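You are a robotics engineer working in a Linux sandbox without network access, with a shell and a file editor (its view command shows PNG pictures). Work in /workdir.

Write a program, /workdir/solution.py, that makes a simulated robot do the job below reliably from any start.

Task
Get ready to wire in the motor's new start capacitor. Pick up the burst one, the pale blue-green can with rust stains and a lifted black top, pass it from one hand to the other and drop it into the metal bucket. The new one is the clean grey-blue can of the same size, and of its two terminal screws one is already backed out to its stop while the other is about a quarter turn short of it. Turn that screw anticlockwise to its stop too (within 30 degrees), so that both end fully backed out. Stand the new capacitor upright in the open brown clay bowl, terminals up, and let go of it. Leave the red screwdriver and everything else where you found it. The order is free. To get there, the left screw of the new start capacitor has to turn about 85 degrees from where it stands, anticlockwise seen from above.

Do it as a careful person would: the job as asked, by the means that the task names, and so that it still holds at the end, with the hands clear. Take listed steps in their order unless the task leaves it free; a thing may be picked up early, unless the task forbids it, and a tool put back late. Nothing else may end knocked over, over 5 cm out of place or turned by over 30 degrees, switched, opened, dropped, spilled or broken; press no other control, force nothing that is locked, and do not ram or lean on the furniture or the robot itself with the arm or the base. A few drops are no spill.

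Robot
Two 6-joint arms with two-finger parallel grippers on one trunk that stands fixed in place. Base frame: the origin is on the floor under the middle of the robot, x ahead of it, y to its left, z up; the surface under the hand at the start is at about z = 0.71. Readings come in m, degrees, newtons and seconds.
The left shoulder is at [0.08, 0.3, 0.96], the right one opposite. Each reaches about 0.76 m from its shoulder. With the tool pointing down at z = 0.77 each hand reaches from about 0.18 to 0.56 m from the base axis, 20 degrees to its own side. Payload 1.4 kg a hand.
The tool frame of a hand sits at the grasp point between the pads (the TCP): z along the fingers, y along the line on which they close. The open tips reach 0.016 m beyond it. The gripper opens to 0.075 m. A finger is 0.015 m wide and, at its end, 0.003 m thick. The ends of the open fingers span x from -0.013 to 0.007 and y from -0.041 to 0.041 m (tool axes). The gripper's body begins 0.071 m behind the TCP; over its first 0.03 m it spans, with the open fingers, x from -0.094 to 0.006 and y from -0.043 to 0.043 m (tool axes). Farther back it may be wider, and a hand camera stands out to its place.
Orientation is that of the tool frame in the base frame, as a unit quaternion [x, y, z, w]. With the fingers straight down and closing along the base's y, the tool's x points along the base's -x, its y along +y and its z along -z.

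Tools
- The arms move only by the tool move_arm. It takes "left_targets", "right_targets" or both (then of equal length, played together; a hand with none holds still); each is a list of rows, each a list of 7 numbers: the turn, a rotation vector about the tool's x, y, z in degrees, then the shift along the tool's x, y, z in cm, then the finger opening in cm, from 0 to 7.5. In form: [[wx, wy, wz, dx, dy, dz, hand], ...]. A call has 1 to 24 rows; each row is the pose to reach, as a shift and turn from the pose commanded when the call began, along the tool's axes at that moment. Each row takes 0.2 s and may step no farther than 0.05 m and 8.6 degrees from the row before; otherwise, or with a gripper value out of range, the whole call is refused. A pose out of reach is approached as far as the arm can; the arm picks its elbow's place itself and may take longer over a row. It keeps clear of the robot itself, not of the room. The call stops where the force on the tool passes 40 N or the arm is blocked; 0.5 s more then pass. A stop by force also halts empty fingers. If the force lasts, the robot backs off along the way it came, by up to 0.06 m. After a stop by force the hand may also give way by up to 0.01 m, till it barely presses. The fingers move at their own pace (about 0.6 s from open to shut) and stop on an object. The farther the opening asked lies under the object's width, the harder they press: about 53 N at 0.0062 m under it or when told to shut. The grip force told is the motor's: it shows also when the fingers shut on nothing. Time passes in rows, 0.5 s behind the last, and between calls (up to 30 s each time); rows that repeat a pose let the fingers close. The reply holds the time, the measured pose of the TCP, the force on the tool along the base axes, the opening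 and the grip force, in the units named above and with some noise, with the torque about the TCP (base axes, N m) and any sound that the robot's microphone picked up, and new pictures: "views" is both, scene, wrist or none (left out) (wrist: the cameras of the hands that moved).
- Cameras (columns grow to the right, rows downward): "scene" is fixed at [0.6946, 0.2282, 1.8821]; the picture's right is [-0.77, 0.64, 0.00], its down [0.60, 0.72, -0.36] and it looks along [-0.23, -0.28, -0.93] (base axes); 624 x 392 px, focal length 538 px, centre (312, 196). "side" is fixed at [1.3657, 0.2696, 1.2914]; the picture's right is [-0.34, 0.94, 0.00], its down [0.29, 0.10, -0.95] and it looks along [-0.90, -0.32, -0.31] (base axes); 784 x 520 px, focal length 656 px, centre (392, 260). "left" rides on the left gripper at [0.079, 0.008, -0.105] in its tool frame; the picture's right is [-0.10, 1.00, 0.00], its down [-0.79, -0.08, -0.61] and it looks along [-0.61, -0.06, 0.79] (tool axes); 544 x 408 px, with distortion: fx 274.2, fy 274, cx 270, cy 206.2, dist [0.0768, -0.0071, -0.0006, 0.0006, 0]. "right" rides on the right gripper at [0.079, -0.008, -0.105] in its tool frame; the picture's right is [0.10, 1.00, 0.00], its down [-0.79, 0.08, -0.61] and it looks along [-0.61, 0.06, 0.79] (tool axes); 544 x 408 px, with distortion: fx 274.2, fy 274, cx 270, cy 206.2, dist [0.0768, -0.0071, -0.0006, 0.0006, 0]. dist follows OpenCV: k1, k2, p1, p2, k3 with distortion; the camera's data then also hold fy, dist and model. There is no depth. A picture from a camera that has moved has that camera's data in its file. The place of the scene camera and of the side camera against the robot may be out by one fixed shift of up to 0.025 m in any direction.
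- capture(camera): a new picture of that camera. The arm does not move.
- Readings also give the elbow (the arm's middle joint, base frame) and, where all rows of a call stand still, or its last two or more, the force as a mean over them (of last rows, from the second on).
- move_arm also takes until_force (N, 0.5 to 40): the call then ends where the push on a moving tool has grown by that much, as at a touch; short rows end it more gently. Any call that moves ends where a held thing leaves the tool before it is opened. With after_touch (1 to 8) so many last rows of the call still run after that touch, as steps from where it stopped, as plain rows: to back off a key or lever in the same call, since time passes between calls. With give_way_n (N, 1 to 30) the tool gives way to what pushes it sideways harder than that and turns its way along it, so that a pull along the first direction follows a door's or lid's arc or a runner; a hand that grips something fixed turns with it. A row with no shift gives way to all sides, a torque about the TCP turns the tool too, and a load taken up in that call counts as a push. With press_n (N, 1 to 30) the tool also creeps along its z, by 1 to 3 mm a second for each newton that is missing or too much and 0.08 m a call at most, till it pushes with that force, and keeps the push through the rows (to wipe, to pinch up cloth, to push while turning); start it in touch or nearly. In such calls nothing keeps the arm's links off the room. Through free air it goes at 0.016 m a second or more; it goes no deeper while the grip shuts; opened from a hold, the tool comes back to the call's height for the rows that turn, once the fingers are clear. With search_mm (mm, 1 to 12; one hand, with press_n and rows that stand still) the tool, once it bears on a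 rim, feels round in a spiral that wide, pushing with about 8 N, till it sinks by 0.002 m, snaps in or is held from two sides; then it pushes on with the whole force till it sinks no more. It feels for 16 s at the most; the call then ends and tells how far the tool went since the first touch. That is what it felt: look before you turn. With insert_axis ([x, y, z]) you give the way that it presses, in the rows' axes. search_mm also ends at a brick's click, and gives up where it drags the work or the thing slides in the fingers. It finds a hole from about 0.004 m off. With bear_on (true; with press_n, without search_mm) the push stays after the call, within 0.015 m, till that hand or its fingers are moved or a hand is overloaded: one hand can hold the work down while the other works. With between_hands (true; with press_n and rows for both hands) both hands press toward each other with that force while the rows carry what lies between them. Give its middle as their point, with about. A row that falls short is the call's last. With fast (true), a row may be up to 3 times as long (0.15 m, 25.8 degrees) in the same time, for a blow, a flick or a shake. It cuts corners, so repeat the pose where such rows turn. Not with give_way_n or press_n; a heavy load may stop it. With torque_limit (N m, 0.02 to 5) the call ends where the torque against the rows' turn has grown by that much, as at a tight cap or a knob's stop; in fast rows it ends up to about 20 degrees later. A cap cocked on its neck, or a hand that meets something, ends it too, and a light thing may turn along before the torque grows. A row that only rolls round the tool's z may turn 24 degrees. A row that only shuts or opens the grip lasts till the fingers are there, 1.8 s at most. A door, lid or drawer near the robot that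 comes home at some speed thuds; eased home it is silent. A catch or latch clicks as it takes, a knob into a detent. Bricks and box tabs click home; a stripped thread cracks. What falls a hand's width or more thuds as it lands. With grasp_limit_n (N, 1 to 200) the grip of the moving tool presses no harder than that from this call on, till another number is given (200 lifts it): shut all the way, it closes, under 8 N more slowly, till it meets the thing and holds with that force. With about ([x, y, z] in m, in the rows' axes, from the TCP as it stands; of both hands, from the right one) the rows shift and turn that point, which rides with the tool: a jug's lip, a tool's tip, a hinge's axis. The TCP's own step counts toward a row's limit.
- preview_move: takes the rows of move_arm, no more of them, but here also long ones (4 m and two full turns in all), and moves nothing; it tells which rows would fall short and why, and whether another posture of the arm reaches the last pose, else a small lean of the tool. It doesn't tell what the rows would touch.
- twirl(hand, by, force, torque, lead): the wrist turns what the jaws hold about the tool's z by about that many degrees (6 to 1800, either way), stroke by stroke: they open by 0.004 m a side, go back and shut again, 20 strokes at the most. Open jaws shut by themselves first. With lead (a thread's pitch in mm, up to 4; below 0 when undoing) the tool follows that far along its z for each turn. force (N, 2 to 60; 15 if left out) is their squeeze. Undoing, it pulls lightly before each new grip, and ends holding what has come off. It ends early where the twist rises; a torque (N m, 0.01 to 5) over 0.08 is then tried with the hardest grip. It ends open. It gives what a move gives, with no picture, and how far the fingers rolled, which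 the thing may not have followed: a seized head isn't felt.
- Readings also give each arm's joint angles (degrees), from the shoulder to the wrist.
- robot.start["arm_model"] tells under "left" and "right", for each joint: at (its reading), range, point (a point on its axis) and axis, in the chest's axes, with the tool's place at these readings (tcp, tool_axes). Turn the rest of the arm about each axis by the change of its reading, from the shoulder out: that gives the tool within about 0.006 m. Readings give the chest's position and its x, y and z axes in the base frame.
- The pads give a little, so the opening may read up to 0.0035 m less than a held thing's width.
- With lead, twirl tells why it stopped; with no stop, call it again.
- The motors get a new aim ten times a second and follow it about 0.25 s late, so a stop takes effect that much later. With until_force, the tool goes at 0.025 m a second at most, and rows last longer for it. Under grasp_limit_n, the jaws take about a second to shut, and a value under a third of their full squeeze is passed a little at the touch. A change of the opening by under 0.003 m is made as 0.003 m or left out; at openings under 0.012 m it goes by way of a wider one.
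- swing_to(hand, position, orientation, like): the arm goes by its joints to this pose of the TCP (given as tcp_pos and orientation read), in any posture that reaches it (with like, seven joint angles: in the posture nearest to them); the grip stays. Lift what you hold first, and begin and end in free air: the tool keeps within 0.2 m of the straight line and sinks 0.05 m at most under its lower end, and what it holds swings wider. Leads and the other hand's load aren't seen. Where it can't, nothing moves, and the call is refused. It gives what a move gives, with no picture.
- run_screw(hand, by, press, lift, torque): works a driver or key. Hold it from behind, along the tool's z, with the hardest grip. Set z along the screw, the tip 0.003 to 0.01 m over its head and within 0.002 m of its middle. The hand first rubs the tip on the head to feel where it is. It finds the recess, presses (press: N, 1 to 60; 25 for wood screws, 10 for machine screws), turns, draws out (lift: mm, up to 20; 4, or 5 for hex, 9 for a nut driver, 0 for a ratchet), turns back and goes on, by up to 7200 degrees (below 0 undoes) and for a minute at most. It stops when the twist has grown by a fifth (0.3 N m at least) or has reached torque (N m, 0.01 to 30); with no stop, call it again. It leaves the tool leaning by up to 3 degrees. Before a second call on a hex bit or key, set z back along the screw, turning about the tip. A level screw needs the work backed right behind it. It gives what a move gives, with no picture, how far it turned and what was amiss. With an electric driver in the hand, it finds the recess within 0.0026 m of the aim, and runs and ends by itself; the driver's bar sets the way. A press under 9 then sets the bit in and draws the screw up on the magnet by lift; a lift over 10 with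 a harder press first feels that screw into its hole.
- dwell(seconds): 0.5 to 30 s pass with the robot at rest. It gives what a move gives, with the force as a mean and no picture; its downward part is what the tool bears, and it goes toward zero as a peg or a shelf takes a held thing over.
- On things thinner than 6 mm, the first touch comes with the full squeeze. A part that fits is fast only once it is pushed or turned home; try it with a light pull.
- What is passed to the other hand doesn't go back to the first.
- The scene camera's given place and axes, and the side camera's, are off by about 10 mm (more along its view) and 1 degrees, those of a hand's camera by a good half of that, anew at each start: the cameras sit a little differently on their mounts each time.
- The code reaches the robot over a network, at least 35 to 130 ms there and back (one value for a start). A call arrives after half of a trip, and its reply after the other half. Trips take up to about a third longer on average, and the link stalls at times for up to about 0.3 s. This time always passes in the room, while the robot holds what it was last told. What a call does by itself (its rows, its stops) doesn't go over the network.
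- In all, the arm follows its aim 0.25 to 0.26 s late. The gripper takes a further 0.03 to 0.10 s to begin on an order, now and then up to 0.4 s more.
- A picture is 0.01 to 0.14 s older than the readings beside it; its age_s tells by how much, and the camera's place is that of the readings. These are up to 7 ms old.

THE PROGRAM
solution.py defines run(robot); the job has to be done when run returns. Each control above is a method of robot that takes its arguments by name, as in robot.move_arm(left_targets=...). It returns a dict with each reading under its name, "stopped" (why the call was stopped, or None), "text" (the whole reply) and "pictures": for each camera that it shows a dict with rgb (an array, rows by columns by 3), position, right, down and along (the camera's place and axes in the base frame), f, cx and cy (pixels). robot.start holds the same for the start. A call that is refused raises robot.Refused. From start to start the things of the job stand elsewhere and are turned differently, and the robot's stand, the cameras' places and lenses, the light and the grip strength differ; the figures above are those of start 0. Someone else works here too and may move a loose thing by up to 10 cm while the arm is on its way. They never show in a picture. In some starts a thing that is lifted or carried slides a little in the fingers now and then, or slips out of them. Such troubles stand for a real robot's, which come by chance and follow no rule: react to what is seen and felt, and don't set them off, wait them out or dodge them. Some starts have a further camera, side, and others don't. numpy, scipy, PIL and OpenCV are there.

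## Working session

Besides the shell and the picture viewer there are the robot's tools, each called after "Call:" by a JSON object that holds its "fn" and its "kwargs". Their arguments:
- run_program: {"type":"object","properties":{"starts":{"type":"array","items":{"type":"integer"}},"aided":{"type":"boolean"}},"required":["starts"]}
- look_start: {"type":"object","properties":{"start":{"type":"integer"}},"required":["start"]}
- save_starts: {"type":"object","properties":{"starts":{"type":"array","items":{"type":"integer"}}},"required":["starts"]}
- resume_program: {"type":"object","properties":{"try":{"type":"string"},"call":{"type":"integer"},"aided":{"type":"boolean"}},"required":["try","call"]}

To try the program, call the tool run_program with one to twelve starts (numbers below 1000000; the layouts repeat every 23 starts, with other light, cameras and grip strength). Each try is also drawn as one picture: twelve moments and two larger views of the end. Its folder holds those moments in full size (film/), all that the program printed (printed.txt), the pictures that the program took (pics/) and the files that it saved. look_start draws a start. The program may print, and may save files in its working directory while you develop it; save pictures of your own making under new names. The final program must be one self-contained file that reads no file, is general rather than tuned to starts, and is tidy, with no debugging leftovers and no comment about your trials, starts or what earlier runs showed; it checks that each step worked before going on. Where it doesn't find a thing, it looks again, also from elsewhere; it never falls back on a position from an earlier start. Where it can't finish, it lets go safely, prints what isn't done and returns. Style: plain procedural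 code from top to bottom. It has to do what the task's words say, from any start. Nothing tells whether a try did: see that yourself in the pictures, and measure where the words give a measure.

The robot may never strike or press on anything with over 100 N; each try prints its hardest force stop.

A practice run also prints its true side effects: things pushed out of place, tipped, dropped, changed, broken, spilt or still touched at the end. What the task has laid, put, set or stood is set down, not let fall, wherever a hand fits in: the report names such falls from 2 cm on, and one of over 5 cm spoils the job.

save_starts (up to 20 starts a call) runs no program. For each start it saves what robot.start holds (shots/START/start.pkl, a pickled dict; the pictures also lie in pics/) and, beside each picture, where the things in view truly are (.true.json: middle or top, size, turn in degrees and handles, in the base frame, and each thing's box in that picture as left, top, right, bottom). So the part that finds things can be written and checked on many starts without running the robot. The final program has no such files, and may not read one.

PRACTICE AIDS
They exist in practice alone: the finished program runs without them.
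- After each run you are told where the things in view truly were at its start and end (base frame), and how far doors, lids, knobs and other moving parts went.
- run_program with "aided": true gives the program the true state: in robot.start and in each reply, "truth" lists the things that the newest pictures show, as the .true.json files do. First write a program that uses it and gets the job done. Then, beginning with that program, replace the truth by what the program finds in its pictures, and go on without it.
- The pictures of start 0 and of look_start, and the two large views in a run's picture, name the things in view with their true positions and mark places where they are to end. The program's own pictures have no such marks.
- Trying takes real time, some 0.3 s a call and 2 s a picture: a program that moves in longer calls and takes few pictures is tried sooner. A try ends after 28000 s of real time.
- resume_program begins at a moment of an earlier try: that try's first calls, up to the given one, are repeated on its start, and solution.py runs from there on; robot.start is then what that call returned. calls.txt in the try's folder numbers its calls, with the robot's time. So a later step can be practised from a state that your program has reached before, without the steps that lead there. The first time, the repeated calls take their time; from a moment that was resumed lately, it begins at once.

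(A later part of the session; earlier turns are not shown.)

View /workdir/runs/012_start1/film.png

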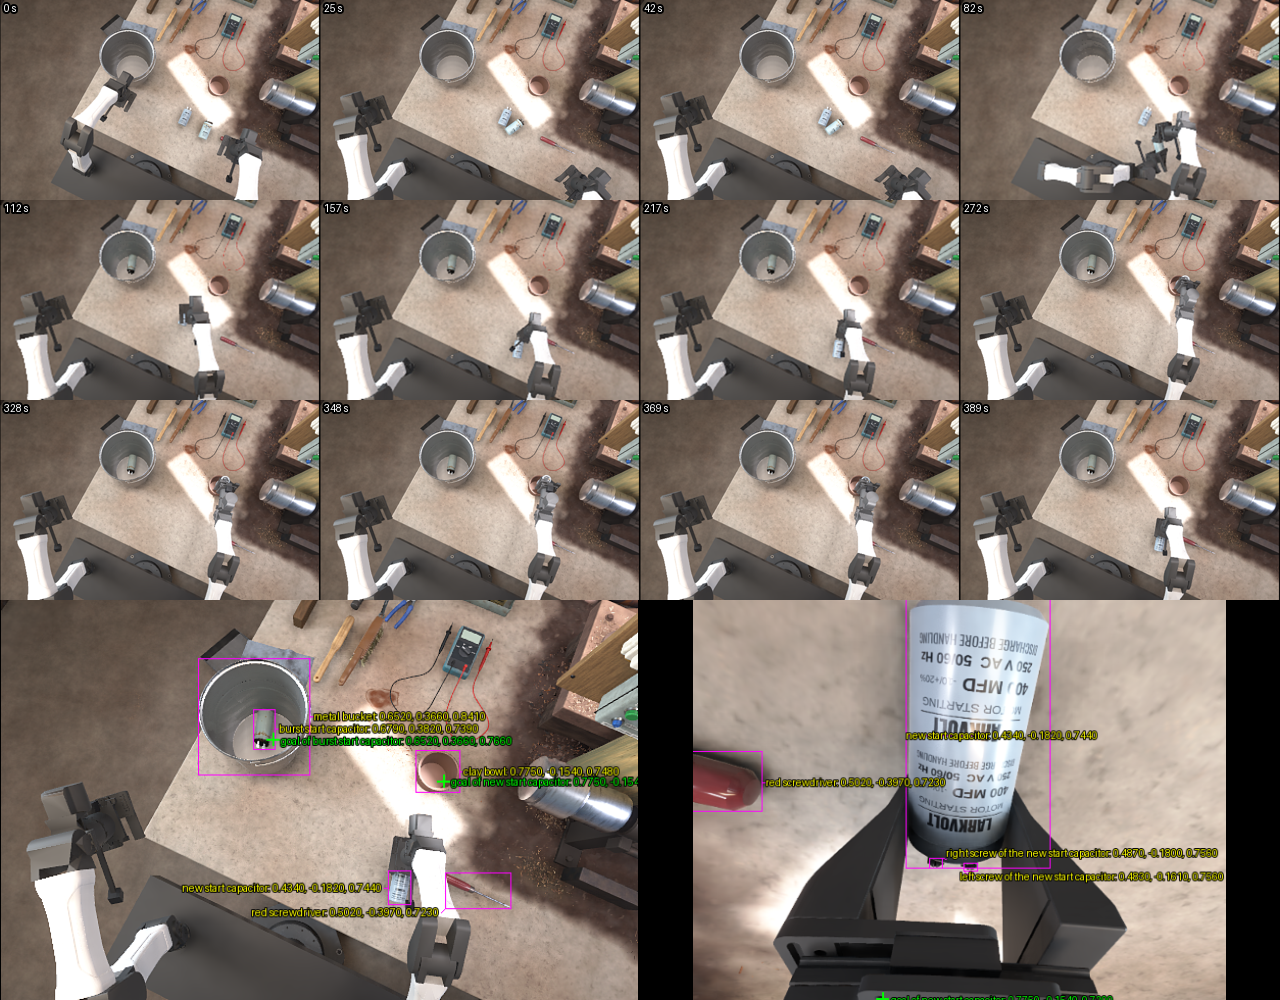

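```bash
cd /workdir; grep -v "^  TEXT" runs/012_start1/printed.txt | cut -c1-190 | sed -n '36,300p'
```

```text
  22 t34.9 l set_grip<calibrate p [ 0.331 -0.022  0.814] err [ 1. -2.  4.] [-0.1 -0.6 -0.1] F [0.0, 0.3, 1.4] o 0.0158 q [50. 50. 71. 58. 90.  0.]
  view 10 left (call 23)
  24 t37.2 l set_grip<calibrate p [ 0.331 -0.022  0.814] err [ 1. -2.  4.] [-0.  -0.6 -0.2] F [-1.4, 1.1, 0.3] o 0.075 q [50. 50. 71. 58. 90.  0.]
    calibrate left [ 1.3134 -9.0758  3.6032 -0.2782] [-0.0887  0.028   0.0397 -0.0179  0.292  -0.1003 -0.2422  0.09  ]
  25 t42.1 l travel<park p [0.242 0.46  1.061] err [2. 0. 1.] [ 0.1 -0.1  0.3] F [1.5, -1.2, 0.8] o 0.075 q [-41. -17. 101.  71.  92.   3.]
  view 11 scene (call 26)
    survey bucket 0.7336 [0.648  0.3567 0.968 ]
  27 t45.1 r travel<find_can p [ 0.457 -0.135  0.855] err [-3.  1.  4.] [-0.3 -0.1 -0.3] F [-3.7, -2.5, 0.5] o 0.0749 q [22. 35. 87. 43. 90. -0.]
  view 12 right (call 28)
    outline burst [ 0.488 -0.124  0.735] [ 0.4897 -0.1186  0.7366] 0.9833
    label unlike 0.5214
    identify burst 0.3175 0.0336 False
    ends 166.4385 156.5654
    found burst [ 0.4897 -0.1186  0.7366] [ 0.8965 -0.4372 -0.0723] [ 0.1721  0.4939 -0.8523]
  29 t47.1 r set_grip<pick_up p [ 0.458 -0.135  0.856] err [-2.  1.  5.] [-0.4 -0.2 -0.3] F [-4.2, -1.7, -0.3] o 0.0749 q [22. 35. 87. 43. 90. -0.]
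  30 t50.0 r travel<pick_up p [ 0.499 -0.122  0.83 ] err [-2.  2.  4.] [-0.6 -0.1 -0.3] F [-6.2, -2.0, 0.2] o 0.0749 q [21. 51. 64. 57. 97. 46.]
  view 13 right (call 31)
    outline burst [ 0.4897 -0.1186  0.735 ] [ 0.4895 -0.1191  0.7353] 0.902
    label unlike 0.544
    identify burst 0.2859 0.0479 False
    ends 158.373 213.937
  32 t51.6 r reach<pick_up p [ 0.508 -0.128  0.786] err [-1.  2.  5.] [-0.  -0.5 -0.6] F [-7.6, -2.4, 1.0] o 0.0749 q [19. 58. 61. 55. 96. 47.]
  33 t52.8 r reach<pick_up p [ 0.508 -0.13   0.78 ] err [-1.  1.  5.] [ 0.  -0.3 -0.4] F [-4.5, -1.6, 0.5] o 0.0749 q [19. 59. 61. 55. 95. 47.]
  view 14 right (call 34)
    outline burst [ 0.4895 -0.1191  0.7353] [ 0.4891 -0.1193  0.7347] 0.932
    label unlike 0.522
    identify burst 0.2512 0.0405 False
    ends 168.8691 187.582
  35 t54.4 r reach<pick_up p [ 0.518 -0.129  0.744] err [4. 4. 8.] [-1.  -0.5  0.2] F [0.8, 0.6, 1.6] o 0.0749 q [19. 63. 62. 48. 96. 47.]
  36 t55.5 r reach<pick_up p [ 0.512 -0.132  0.732] err [3. 4. 5.] [-0.8 -0.3  0.3] F [0.9, 0.1, 0.3] o 0.0749 q [19. 64. 63. 47. 96. 47.]
  37 t56.7 r reach<pick_up p [ 0.51  -0.134  0.733] err [-1.  3.  2.] [-0.4  0.1  0.2] F [-5.1, -1.3, 1.3] o 0.0749 q [19. 64. 63. 48. 96. 47.]
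  38 t57.9 r reach<pick_up p [ 0.513 -0.133  0.735] err [-1.  2.  1.] [-0.1  0.   0.2] F [-0.4, 0.4, 0.2] o 0.0749 q [19. 64. 63. 48. 96. 46.]
  39 t59.9 r set_grip<close_on p [ 0.513 -0.133  0.735] err [-1.  2.  1.] [-0.2  0.2  0.2] F [-1.4, 0.5, 0.9] o 0.0493 q [19. 64. 63. 48. 96. 46.]
  40 t61.3 r rise<pick_up p [ 0.509 -0.135  0.776] err [ -5.   0. -15.] [ 0.8  1.2 -0. ] F [-0.4, -0.5, -3.7] o 0.0493 q [18. 60. 60. 56. 96. 46.]
  view 15 right (call 41)
    held right 0.9726 [ 0.027  -0.     -0.0031] [-0.9865  0.0007  0.164 ] [ 0.0276  0.     -0.0038] [-0.985   0.      0.1728]
  42 t65.5 r travel<pass_can p [ 0.423 -0.155  0.804] err [  1.  -2. -12.] [ 1.   0.7 -0. ] F [5.8, 0.4, -3.4] o 0.0493 q [ 11.  52.  76.  62.  56. -29.]
  44 t73.8 l travel<pass_can p [ 0.302 -0.112  0.869] err [-1. -2.  3.] [-0.3 -0.2 -0.6] F [0.3, -1.2, 3.0] o 0.075 q [ 73.  31. 132. -45. 116. -79.]
  view 16 right (call 45)
    held right 0.8533 [ 0.027   0.0001 -0.003 ] [-0.9888  0.0056  0.1493] [ 0.027  -0.     -0.0031] [-0.9865  0.0007  0.164 ]
  view 17 left (call 46)
    taking [ 0.3969 -0.1799  0.8067] [ 0.7675  0.638  -0.063 ] [ 0.4012 -0.1719  0.8032] 0.9043
  47 t75.7 l reach<pass_can p [ 0.332 -0.15   0.843] err [-2. -0.  5.] [-0.6  0.   0.1] F [-0.8, 0.9, 0.2] o 0.075 q [ 70.  41. 120. -45. 111. -78.]
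  48 t76.8 l reach<pass_can p [ 0.334 -0.149  0.837] err [-2.  0.  4.] [-0.6  0.3  0.2] F [-1.6, 3.6, 1.1] o 0.075 q [ 70.  42. 120. -45. 111. -78.]
  view 18 left (call 49)
    taking [ 0.3995 -0.177   0.807 ] [ 0.7807  0.6219 -0.061 ] [ 0.3969 -0.1799  0.8067] 1.0
  50 t78.3 l reach<pass_can p [ 0.359 -0.169  0.829] err [0. 0. 6.] [-0.6 -0.1 -0.4] F [-1.6, 2.5, 2.6] o 0.075 q [ 67.  47. 113. -44. 108. -80.]
  51 t79.5 l reach<pass_can p [ 0.358 -0.168  0.82 ] err [-1.  1.  3.] [-0.3  0.1 -0. ] F [-1.9, 3.5, 1.6] o 0.075 q [ 67.  48. 112. -43. 108. -80.]
  52 t80.7 l reach<pass_can p [ 0.358 -0.169  0.822] err [-1.  1.  2.] [-0.2  0.2  0.1] F [-0.5, 2.9, 1.9] o 0.075 q [ 67.  48. 112. -43. 108. -80.]
  view 19 left (call 53)
    taking [ 0.3991 -0.1767  0.8077] [ 0.7602  0.6481 -0.0452] [ 0.3995 -0.177   0.807 ] 0.9043
  54 t82.2 l reach<pass_can p [ 0.378 -0.194  0.814] err [-2. -1.  5.] [-0.7 -0.7 -0.3] F [-2.5, 3.6, 1.8] o 0.075 q [ 66.  54. 102. -40. 109. -80.]
  55 t83.3 l reach<pass_can p [ 0.381 -0.193  0.809] err [-1. -1.  5.] [-0.6 -0.6 -0.4] F [-2.3, 4.3, 2.3] o 0.075 q [ 66.  55. 101. -39. 109. -80.]
  56 t85.3 l set_grip<close_on p [ 0.382 -0.192  0.809] err [-1. -1.  4.] [-0.3 -0.3 -0.3] F [-1.2, 1.4, 3.1] o 0.049 q [ 66.  55. 101. -39. 109. -80.]
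  57 t87.7 r set_grip<let_go p [ 0.422 -0.155  0.804] err [  1.  -2. -12.] [ 1.   0.7 -0.2] F [-0.3, -0.5, -0.9] o 0.075 q [ 11.  52.  76.  61.  56. -29.]
  58 t89.7 r pass_can<bin_burst_can p [ 0.439 -0.193  0.878] err [-1.  3. -2.] [-0.4  0.3  0.3] F [-2.3, -0.1, -1.6] o 0.075 q [  5.  51.  61.  82.  56. -36.]
  59 t92.6 r travel<park p [ 0.302 -0.418  0.898] err [ 2.  2. -2.] [-0.4  0.7 -0.6] F [3.7, -1.1, 0.8] o 0.075 q [-26.  12. 110.  58.  90.  -2.]
  view 20 left (call 60)
    held left 0.8986 [0.0253 0.0003 0.0026] [ 0.994  -0.0082  0.1094] [ 0.0236 -0.      0.0015] [0.9957 0.     0.093 ]
  view 21 scene (call 61)
    survey bucket 0.7278 [0.648  0.3567 0.968 ]
  63 t99.8 l travel<bin_burst_can p [0.653 0.356 1.103] err [ -6.  -1. -13.] [-0.3  2.5  0.2] F [-12.9, -1.3, -9.7] o 0.049 q [-5. 39. 40. 44. 91.  0.]
  view 22 scene (call 64)
    stayed bucket 0.6655 [-0.0005  0.0012  0.    ]
  65 t101.9 l set_grip<let_go p [0.656 0.356 1.106] err [ -3.  -1. -10.] [-0.5  1.5  0.2] F [-2.7, -0.3, -3.0] o 0.075 q [-5. 39. 40. 42. 91.  0.]
  66 t105.4 l travel<park p [0.243 0.461 1.062] err [3. 1. 2.] [-0.1 -0.3  0.3] F [1.8, 0.9, 1.9] o 0.075 q [-41. -17. 101.  71.  92.   4.]
Done: the burst capacitor is in the bucket
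  67 t109.5 r travel<find_can p [ 0.498 -0.068  0.855] err [ 1. -1.  4.] [-0.2 -0.3 -0.1] F [-5.5, -3.7, -0.6] o 0.075 q [28. 51. 60. 54. 90. -0.]
  view 23 right (call 68)
    outline new [ 0.524 -0.052  0.735] [ 0.519  -0.0458  0.7352] 1.0
    label 0.9395 66 0.052
    identify new 0.367 0.0066 True
    found new [ 0.5191 -0.0452  0.7336] [0.9998 0.0208 0.008 ] [-0.0078 -0.0099  0.9999]
  69 t111.7 r set_grip<pick_up p [ 0.498 -0.067  0.855] err [ 1. -1.  4.] [-0.2 -0.3 -0.1] F [-4.8, -2.2, -1.1] o 0.075 q [28. 51. 60. 54. 90. -0.]
  70 t113.8 r travel<pick_up p [ 0.504 -0.047  0.831] err [ 1. -0.  5.] [-0.6 -0.5  0. ] F [2.8, 1.1, 1.1] o 0.075 q [29. 64. 40. 66. 94. 27.]
  view 24 right (call 71)
    outline new [ 0.5191 -0.0452  0.735 ] [ 0.5178 -0.0457  0.7351] 1.0
    label 0.9615 77 0.0554
    identify new 0.3615 0.0095 True
  72 t115.6 r reach<pick_up p [ 0.51  -0.045  0.787] err [1. 1. 7.] [-0.5 -0.2  0.3] F [-1.8, -0.4, -0.1] o 0.075 q [28. 68. 42. 60. 94. 27.]
  73 t116.8 r reach<pick_up p [ 0.508 -0.047  0.775] err [-0.  1.  2.] [-0.6  0.   0. ] F [2.4, 1.2, 0.9] o 0.075 q [28. 68. 44. 58. 94. 27.]
  74 t118.1 r reach<pick_up p [ 0.51  -0.047  0.78 ] err [-0.  0.  3.] [-0.6 -0.  -0.2] F [0.4, 0.1, 0.6] o 0.075 q [28. 68. 43. 59. 94. 27.]
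  view 25 right (call 75)
    outline new [ 0.5179 -0.0456  0.7336] [ 0.5184 -0.0476  0.7352] 1.0
    label 0.9478 70 0.0537
    identify new 0.3768 0.0086 True
  76 t119.9 r reach<pick_up p [ 0.516 -0.046  0.74 ] err [-2.  1.  4.] [-0.   0.1 -0.1] F [-11.7, -6.4, 1.6] o 0.075 q [28. 74. 40. 56. 94. 27.]
  77 t121.1 r reach<pick_up p [ 0.519 -0.047  0.736] err [-1.  2.  4.] [-0.1 -0.1 -0. ] F [-7.3, -3.2, 1.7] o 0.075 q [28. 75. 39. 56. 94. 27.]
  78 t123.1 r set_grip<close_on p [ 0.521 -0.047  0.736] err [1. 2. 4.] [-0.3 -0.3  0.1] F [-2.9, 0.2, 1.4] o 0.0494 q [28. 75. 39. 56. 94. 27.]
  79 t124.4 r rise<pick_up p [ 0.512 -0.052  0.771] err [ -8.  -3. -21.] [ 1.1  2.1 -0.1] F [1.2, 0.3, -3.6] o 0.0494 q [28. 74. 35. 65. 94. 26.]
  view 26 right (call 80)
    label 0.6748 37 0.097
    held right 0.9315 [0.0017 0.0001 0.0021] [-0.9831  0.0033  0.1829] [ 0.0025 -0.      0.0021] [-0.9837  0.      0.1801]
  81 t128.9 r travel<lay_down p [ 0.382 -0.191  0.765] err [-4. -1. -8.] [0.3 1.2 0.1] F [2.8, 1.8, -4.1] o 0.0494 q [ 19.  32. 115.  23.  91.   4.]
  82 t131.9 r lower<lay_down p [ 0.386 -0.19   0.735] err [-0. -0.  0.] [ 0.4 -0.1 -0. ] F [0.4, 0.3, -0.1] o 0.0494 q [ 19.  37. 116.  16.  91.   4.]
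  83 t133.9 r set_grip<let_go p [ 0.386 -0.19   0.735] err [-0.  0.  0.] [ 0.  -0.1  0. ] F [-0.6, 0.7, -0.3] o 0.0624 q [ 18.  37. 116.  16.  91.   4.]
  84 t135.7 r lay_down<arrange p [ 0.372 -0.194  0.798] err [-1. -1. -5.] [0.2 0.7 0. ] F [3.6, 1.7, -4.4] o 0.0624 q [ 18.  25. 116.  28.  91.   4.]
  85 t138.1 r set_grip<lay_down p [ 0.372 -0.194  0.798] err [-2. -1. -5.] [ 0.2  0.7 -0.1] F [-0.2, 0.4, -0.7] o 0.075 q [ 19.  26. 116.  28.  91.   4.]
  86 t139.6 r travel<find_can p [ 0.357 -0.202  0.848] err [ 2. -2. -3.] [ 0.2  0.4 -0. ] F [3.6, 1.9, -1.3] o 0.075 q [ 18.  12. 121.  32.  90.  -0.]
  view 27 right (call 87)
    outline new [ 0.3845 -0.1898  0.735 ] [ 0.3845 -0.1888  0.7351] 1.0
    label 0.958 68 0.0527
    identify new 0.3566 0.0016 True
    found new [ 0.3848 -0.1886  0.7333] [0.9664 0.257  0.0046] [-0.013   0.031   0.9994]
  88 t142.3 r set_grip<pinch_screw p [ 0.356 -0.201  0.848] err [ 1. -1. -3.] [-0.   0.3  0.1] F [2.0, 2.7, -1.6] o 0.0142 q [ 18.  12. 122.  32.  90.  -0.]
  89 t145.0 r travel<pinch_screw p [ 0.444 -0.16   0.798] err [-1.  2.  2.] [-0.6  0.  -0.5] F [-5.0, -1.5, 0.5] o 0.0142 q [16. 46. 82. 52. 92. 43.]
  view 28 right (call 90)
    label 0.8966 52 0.0521
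    servo 0.04 [-1.5614 -4.9749  8.7837] [0.0513 0.0607 0.4476]
  91 t146.8 r pinch_screw<turn_screw p [ 0.447 -0.166  0.792] err [3. 2. 5.] [-0.8 -0.2 -0.2] F [-1.5, -0.3, 1.5] o 0.0142 q [16. 46. 83. 50. 92. 43.]
  view 29 right (call 92)
    label 0.9189 49 0.0551
    servo 0.04 [ 3.334  -1.0051  2.5946] [ 0.3525  0.2965 -0.3465]
    servo 0.013 [ 3.4733 -1.1716 29.5937] [ 0.3525  0.2965 -0.3465]
  93 t148.9 r pinch_screw<turn_screw p [ 0.444 -0.166  0.764] err [3. 2. 6.] [-0.9 -0.3  0.1] F [-0.9, -0.2, 1.1] o 0.0142 q [16. 49. 85. 46. 92. 43.]
  view 30 right (call 94)
    label 0.9228 44 0.0631
    servo 0.013 [0.4385 0.4117 0.9622] [-0.1057 -0.0723 -0.3941]
    servo 0.005 [0.4284 0.4265 8.9622] [-0.1057 -0.0723 -0.3941]
  95 t150.5 r pinch_screw<turn_screw p [ 0.443 -0.166  0.754] err [2. 1. 5.] [-0.5 -0.   0.1] F [-0.3, 0.1, 3.3] o 0.0142 q [16. 50. 85. 44. 92. 43.]
  view 31 right (call 96)
    label 0.9264 44 0.0678
    servo 0.005 [-0.6161  1.2142 -0.7018] [-0.3506 -0.2849 -0.1363]
    servo 0 [-0.641   1.2448  4.2981] [-0.3506 -0.2849 -0.1363]
  97 t152.1 r pinch_screw<turn_screw p [ 0.446 -0.166  0.75 ] err [3. 1. 5.] [-0.6 -0.6  0.2] F [-2.6, -1.0, 1.3] o 0.0142 q [16. 51. 86. 43. 92. 42.]
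  view 32 right (call 98)
    label 0.9073 42 0.0757
    servo 0 [ 0.6791 -1.7474  0.4037] [-1.8059  2.2581 -0.0289]
  99 t153.7 r pinch_screw<turn_screw p [ 0.446 -0.166  0.75 ] err [5. 2. 6.] [-0.6 -1.1 -0.2] F [-1.9, -0.2, 2.3] o 0.0142 q [15. 51. 86. 43. 89. 41.]
  view 33 right (call 100)
    label 0.9115 42 0.0653
    servo 0 [ 0.6002 -1.647   0.3827] [0.1518 0.3236 0.3597]
  101 t155.3 r pinch_screw<turn_screw p [ 0.445 -0.166  0.75 ] err [6. 3. 6.] [-0.8 -1.3 -0.3] F [-0.1, 0.1, 2.2] o 0.0142 q [15. 51. 86. 43. 89. 41.]
  view 34 right (call 102)
    label 0.9134 42 0.0646
    servo 0 [ 0.5623 -1.6248  0.3951] [0.0457 0.4123 0.224 ]
  103 t156.9 r pinch_screw<turn_screw p [ 0.446 -0.167  0.75 ] err [7. 4. 7.] [-1.3 -1.4 -0.3] F [1.5, 0.6, 1.9] o 0.0142 q [14. 51. 86. 43. 88. 41.]
  view 35 right (call 104)
    label 0.9076 42 0.0691
    servo 0 [ 0.745  -1.3973  0.3554] [ 0.4979 -0.0807 -0.0884]
  105 t158.5 r pinch_screw<turn_screw p [ 0.445 -0.167  0.75 ] err [8. 4. 7.] [-1.8 -1.3 -0.2] F [1.3, 0.8, 2.4] o 0.0142 q [14. 51. 86. 43. 89. 41.]
  view 36 right (call 106)
    label 0.9071 42 0.0686
    servo 0 [ 0.7355 -1.4027  0.3728] [ 0.5284 -0.0915 -0.0774]
  107 t160.2 r pinch_screw<turn_screw p [ 0.445 -0.167  0.75 ] err [9. 5. 7.] [-2.2 -1.2 -0.1] F [1.6, 1.1, 3.0] o 0.0142 q [14. 51. 86. 43. 89. 41.]
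  view 37 right (call 108)
    label 0.9084 42 0.0613
turn_screw: the fingertips don't settle over the screw
  109 t162.3 r set_grip<recover p [ 0.445 -0.167  0.75 ] err [9. 6. 7.] [-2.2 -1.2 -0.1] F [0.8, 1.3, 3.3] o 0.0242 q [14. 51. 86. 43. 89. 41.]
  110 t163.9 r recover<attempt p [ 0.433 -0.171  0.796] err [-5.  1. -7.] [ 0.3  1.  -0.1] F [1.8, 0.4, -1.7] o 0.0242 q [14. 46. 83. 53. 89. 41.]
  111 t166.1 r set_grip<recover p [ 0.434 -0.171  0.798] err [-4.  1. -5.] [ 0.3  1.  -0.1] F [1.0, -0.4, -1.9] o 0.075 q [14. 46. 83. 54. 89. 41.]
  112 t168.8 r travel<park p [ 0.302 -0.419  0.899] err [ 2.  1. -1.] [-0.1  0.2  0.1] F [4.1, -1.3, -0.2] o 0.075 q [-26.  12. 110.  58.  90.  -1.]
  113 t171.6 r travel<find_can p [ 0.356 -0.199  0.85 ] err [ 0. -1. -1.] [-0.2  0.4  0.2] F [1.1, 0.1, 0.2] o 0.075 q [ 19.  12. 121.  32.  90.  -0.]
  view 38 right (call 114)
    outline new [ 0.3848 -0.1886  0.735 ] [ 0.3816 -0.1918  0.7314] 0.6667
    label unlike 0.3455
    identify new 0.3647 0.0 False
    ends 158.3359 198.0186
    found new [ 0.3816 -0.1918  0.7314] [ 0.9539  0.2367 -0.1845] [-0.2047  0.0635 -0.9768]
  115 t173.9 r set_grip<pick_up p [ 0.356 -0.199  0.85 ] err [ 0. -0. -1.] [-0.2  0.3  0.2] F [3.2, 0.7, -0.2] o 0.0659 q [ 19.  12. 121.  32.  90.  -0.]
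  116 t175.7 r travel<pick_up p [ 0.356 -0.165  0.828] err [-2. -1.  2.] [-0.7 -0.1  0.1] F [-3.1, -3.4, 0.4] o 0.0659 q [ 33.  26. 110.  40. 111.  17.]
  view 39 right (call 117)
    outline new [ 0.3816 -0.1918  0.735 ] [ 0.3746 -0.193   0.7332] 0.8083
    label 0.6837 66 0.0584
    identify new 0.369 0.0168 True
  118 t177.4 r reach<pick_up p [ 0.36  -0.176  0.786] err [1. 3. 4.] [-0.6 -0.5  0.2] F [-1.0, -0.6, 1.3] o 0.0659 q [ 31.  31. 114.  31. 111.  16.]
  119 t178.6 r reach<pick_up p [ 0.358 -0.179  0.781] err [1. 3. 4.] [-0.6 -0.7  0.3] F [-0.3, 0.2, 1.4] o 0.0659 q [ 31.  32. 114.  30. 112.  16.]
  view 40 right (call 120)
    outline new [ 0.3718 -0.1941  0.7321] [ 0.3718 -0.1954  0.7334] 1.0
    label 0.9439 58 0.0656
    identify new 0.3523 0.0193 True
  121 t180.4 r reach<pick_up p [ 0.372 -0.192  0.742] err [2. 1. 2.] [ 0.2 -0.6  0.2] F [-0.4, 0.1, 0.8] o 0.0659 q [ 28.  38. 115.  22. 112.  13.]
  122 t181.6 r reach<pick_up p [ 0.372 -0.193  0.741] err [4. 2. 3.] [-0.  -1.   0.3] F [0.1, 0.2, 1.6] o 0.0659 q [ 28.  38. 115.  22. 112.  12.]
  123 t183.6 r set_grip<close_on p [ 0.372 -0.193  0.74 ] err [4. 2. 3.] [-0.1 -0.7  0.4] F [-1.6, -0.9, 3.1] o 0.0493 q [ 28.  38. 115.  22. 112.  12.]
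  124 t185.0 r rise<pick_up p [ 0.364 -0.198  0.786] err [ -4.  -3. -10.] [ 0.3  1.1 -0.4] F [-0.5, 0.1, -4.0] o 0.0493 q [ 28.  31. 114.  32. 111.  12.]
  view 41 right (call 125)
    label 0.6412 45 0.091
    held right 0.9737 [0.0015 0.0002 0.0089] [-0.9838  0.004   0.1793] [0.0016 0.     0.0084] [-0.9844  0.      0.176 ]
  126 t186.2 r travel<lay_down p [ 0.382 -0.189  0.776] err [-2. -1. -2.] [-0.3  0.1  0.4] F [-3.1, -1.6, -0.1] o 0.0493 q [ 28.  34. 112.  28. 111.  11.]
  127 t189.3 r lower<lay_down p [ 0.385 -0.186  0.741] err [1. 1. 0.] [-0.3 -0.3  0.4] F [1.7, 1.2, 0.0] o 0.0493 q [ 28.  40. 112.  22. 111.  11.]
  128 t191.3 r set_grip<let_go p [ 0.384 -0.187  0.741] err [-0.  0.  0.] [-0.2  0.   0.3] F [1.1, 0.6, 0.6] o 0.0622 q [ 28.  40. 112.  22. 111.  10.]
  129 t193.0 r lay_down<arrange p [ 0.363 -0.17   0.8  ] err [-3. -2. -6.] [-0.4  0.9 -0.4] F [0.5, -0.4, -3.2] o 0.0622 q [ 32.  30. 111.  35. 111.  14.]
  130 t195.0 r set_grip<lay_down p [ 0.362 -0.17   0.8  ] err [-3. -2. -6.] [-0.2  0.9 -0.5] F [-0.1, -1.0, -2.3] o 0.075 q [ 32.  30. 111.  35. 112.  15.]
  131 t196.8 r travel<find_can p [ 0.356 -0.201  0.85 ] err [ 0. -1. -1.] [0.2 0.5 0. ] F [2.3, 1.0, -0.5] o 0.075 q [ 19.  12. 121.  32.  90.  -0.]
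  view 42 right (call 132)
    outline new [ 0.385 -0.19   0.735] [ 0.386  -0.1888  0.7345] 1.0
    label 0.9479 76 0.0621
    identify new 0.3588 0.005 True
    found new [ 0.3864 -0.1886  0.7328] [0.9678 0.2516 0.0065] [-0.0038 -0.0111  0.9999]
  133 t199.5 r set_grip<pinch_screw p [ 0.356 -0.201  0.85 ] err [-0. -1. -1.] [0.1 0.6 0. ] F [3.8, 1.8, -0.8] o 0.0138 q [ 19.  12. 121.  32.  90.  -0.]
  134 t202.1 r travel<pinch_screw p [ 0.448 -0.164  0.799] err [-0.  1.  3.] [-0.2 -0.6 -0.7] F [-3.6, -1.2, 0.6] o 0.0138 q [15. 46. 82. 52. 90. 42.]
  view 43 right (call 135)
    label 0.9044 50 0.047
    servo 0.04 [ 0.4919 -3.8579  9.4598] [-0.3655  0.652   0.5702]
  136 t203.9 r pinch_screw<turn_screw p [ 0.449 -0.167  0.792] err [3. 1. 5.] [-0.4 -0.9 -0.4] F [-1.4, 0.3, 1.1] o 0.0138 q [14. 47. 83. 50. 89. 42.]
  view 44 right (call 137)
    label 0.9212 50 0.0533
    servo 0.04 [ 2.2991 -1.473   2.6089] [ 0.0951  0.47   -0.3691]
    servo 0.013 [ 2.5205 -1.5185 29.6079] [ 0.0951  0.47   -0.3691]
  138 t206.0 r pinch_screw<turn_screw p [ 0.443 -0.168  0.762] err [ 1. -0.  5.] [-0.1 -0.2 -0.1] F [-3.2, -0.9, 2.4] o 0.0138 q [14. 50. 85. 46. 89. 42.]
  view 45 right (call 139)
    label 0.9249 45 0.0594
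    servo 0.013 [-1.9216  1.8571 -0.524 ] [-0.5536 -0.8423 -0.3553]
    servo 0.005 [-2.039   1.9348  7.4747] [-0.5536 -0.8423 -0.3553]
  140 t207.6 r pinch_screw<turn_screw p [ 0.448 -0.166  0.757] err [4. 1. 6.] [-0.4 -0.6  0.1] F [-0.1, 0.4, 1.7] o 0.0138 q [14. 50. 85. 44. 89. 42.]
  view 46 right (call 141)
    label 0.9203 41 0.0671
    servo 0.005 [ 2.199  -1.8799  1.8394] [ 0.5769  0.3681 -0.3476]
  142 t209.2 r pinch_screw<turn_screw p [ 0.446 -0.166  0.754] err [4. 1. 5.] [-0.6 -0.7  0. ] F [-0.9, 0.1, 0.8] o 0.0138 q [14. 51. 85. 44. 89. 42.]
  view 47 right (call 143)
    label 0.9122 42 0.0642
    servo 0.005 [ 0.6652  0.3842 -1.0898] [ 0.0695  0.0433 -0.0378]
    servo 0 [0.669  0.3781 3.9102] [ 0.0695  0.0433 -0.0378]
  144 t210.8 r pinch_screw<turn_screw p [ 0.445 -0.166  0.75 ] err [4. 0. 6.] [-0.5 -0.7  0.2] F [0.9, 0.0, 2.3] o 0.0138 q [15. 51. 85. 43. 89. 42.]
  view 48 right (call 145)
    label 0.9118 44 0.0757
    servo 0 [0.3164 0.7819 0.2277] [ 0.1405 -0.1758 -0.0109]
  146 t213.0 r set_grip<pinch_screw p [ 0.445 -0.166  0.75 ] err [3. 1. 6.] [-0.6 -0.5  0.1] F [1.4, 0.7, 3.1] o 0.0058 q [15. 51. 85. 43. 89. 42.]
    pinch 0.0058
  view 49 right (call 147)
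    label 0.9134 44 0.0697
  148 t215.2 r turn_screw<attempt p [ 0.445 -0.166  0.75 ] err [3. 0. 6.] [-0.8 -0.7  0.6] F [-0.8, -0.3, 1.9] o 0.0058 q [16. 52. 82. 45. 88. 24.]
  view 50 right (call 149)
    label 0.9193 40 0.0716
    turn 19.5532 [ 0.716   0.2638 -0.1041] 0.0058 (np.int64(-85), np.float32(0.7976365))
  150 t217.4 r turn_screw<attempt p [ 0.445 -0.165  0.75 ] err [ 3. -0.  6.] [-0.3 -0.7  0.4] F [-5.7, -1.4, 2.5] o 0.0058 q [18. 53. 81. 46. 88.  5.]
  view 51 right (call 151)
    label 0.7439 41 0.0806
    turn 39.8767 [ 0.5747  0.6765 -0.2812] 0.0058 (np.int64(-85), np.float32(0.41513917))
  152 t219.6 r turn_screw<attempt p [ 0.446 -0.164  0.75 ] err [4. 0. 5.] [-0.1 -0.7  0.5] F [4.8, 0.9, 2.0] o 0.0058 q [ 20.  54.  80.  46.  88. -12.]
  view 52 right (call 153)
    label 0.8711 36 0.0601
    turn 59.823 [ 0.3765  0.4899 -0.2741] 0.0058 (np.int64(-45), np.float32(0.5075452))
  154 t221.8 r turn_screw<attempt p [ 0.445 -0.164  0.75 ] err [4. 1. 5.] [ 0.3 -0.6  0.6] F [4.6, 1.2, 1.2] o 0.0058 q [ 22.  53.  82.  45.  89. -26.]
  view 53 right (call 155)
    label 0.8522 44 0.0826
    turn 74.8778 [ 0.187  0.344 -0.437] 0.0058 (np.int64(-30), np.float32(0.5417298))
  156 t224.1 r turn_screw<attempt p [ 0.445 -0.164  0.75 ] err [4. 0. 5.] [ 0.3 -0.6  0.7] F [0.4, 0.2, 2.1] o 0.0058 q [ 22.  52.  83.  44.  89. -33.]
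  view 54 right (call 157)
    label 0.8566 41 0.0747
    turn 82.8791 [ 0.4708  0.2228 -0.558 ] 0.0058 (np.int64(-15), np.float32(0.59662414))
  158 t226.3 r turn_screw<attempt p [ 0.445 -0.163  0.75 ] err [4. 1. 5.] [ 0.4 -0.5  0.4] F [2.2, 0.6, 1.7] o 0.0058 q [ 23.  51.  84.  44.  89. -39.]
  view 55 right (call 159)
    label 0.8316 45 0.07
    turn 89.2302 [ 0.2324  0.14   -0.6176] 0.0058 (np.int64(-15), np.float32(0.6390825))
  160 t228.5 r turn_screw<attempt p [ 0.445 -0.163  0.75 ] err [4. 1. 5.] [ 0.5 -0.5  0.7] F [2.8, 0.8, 2.0] o 0.0058 q [ 23.  51.  86.  43.  89. -44.]
  view 56 right (call 161)
    label 0.8549 49 0.0617
    turn 94.8127 [ 0.3974  0.0803 -0.5356] 0.0058 (np.int64(-75), np.float32(0.5342228))
  162 t230.7 r turn_screw<attempt p [ 0.444 -0.162  0.75 ] err [4. 1. 5.] [ 0.5 -0.4  0.8] F [3.5, 1.7, 2.8] o 0.0058 q [ 24.  50.  87.  42.  89. -49.]
  view 57 right (call 163)
    label 0.799 48 0.0531
    turn 98.4105 [0.256  0.1116 1.7508] 0.0058 (np.int64(-5), np.float32(0.72413445))
  164 t232.9 r turn_screw<attempt p [ 0.443 -0.162  0.75 ] err [3. 1. 5.] [ 0.6 -0.6  1. ] F [3.6, 1.6, 2.2] o 0.0058 q [ 24.  49.  88.  42.  89. -55.]
  view 58 right (call 165)
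    label 0.793 47 0.0593
    turn 100.6899 [0.2934 0.1159 5.3257] 0.0058 (np.int64(0), np.float32(0.8146388))
  166 t235.6 r set_grip<turn_screw p [ 0.443 -0.163  0.75 ] err [3. 1. 6.] [ 0.6 -0.4  1.2] F [-0.4, -0.1, 0.7] o 0.0128 q [ 24.  49.  88.  42.  89. -55.]
  167 t237.3 r turn_screw<attempt p [ 0.438 -0.166  0.768] err [-3. -2. -7.] [-0.7  0.4  0.2] F [0.0, -0.6, -1.8] o 0.0128 q [ 24.  47.  88.  46.  89. -56.]
  168 t239.5 r set_grip<turn_screw p [ 0.441 -0.165  0.77 ] err [ 0. -1. -4.] [-0.3  0.1 -0.1] F [0.0, 0.4, -2.5] o 0.0746 q [ 24.  47.  88.  46.  89. -56.]
  view 59 right (call 169)
    label unlike 0.4815
    label 0.5959 14 0.2304
    slot -90 0.0 100.6899
Done: the new capacitor's left screw is backed out
```

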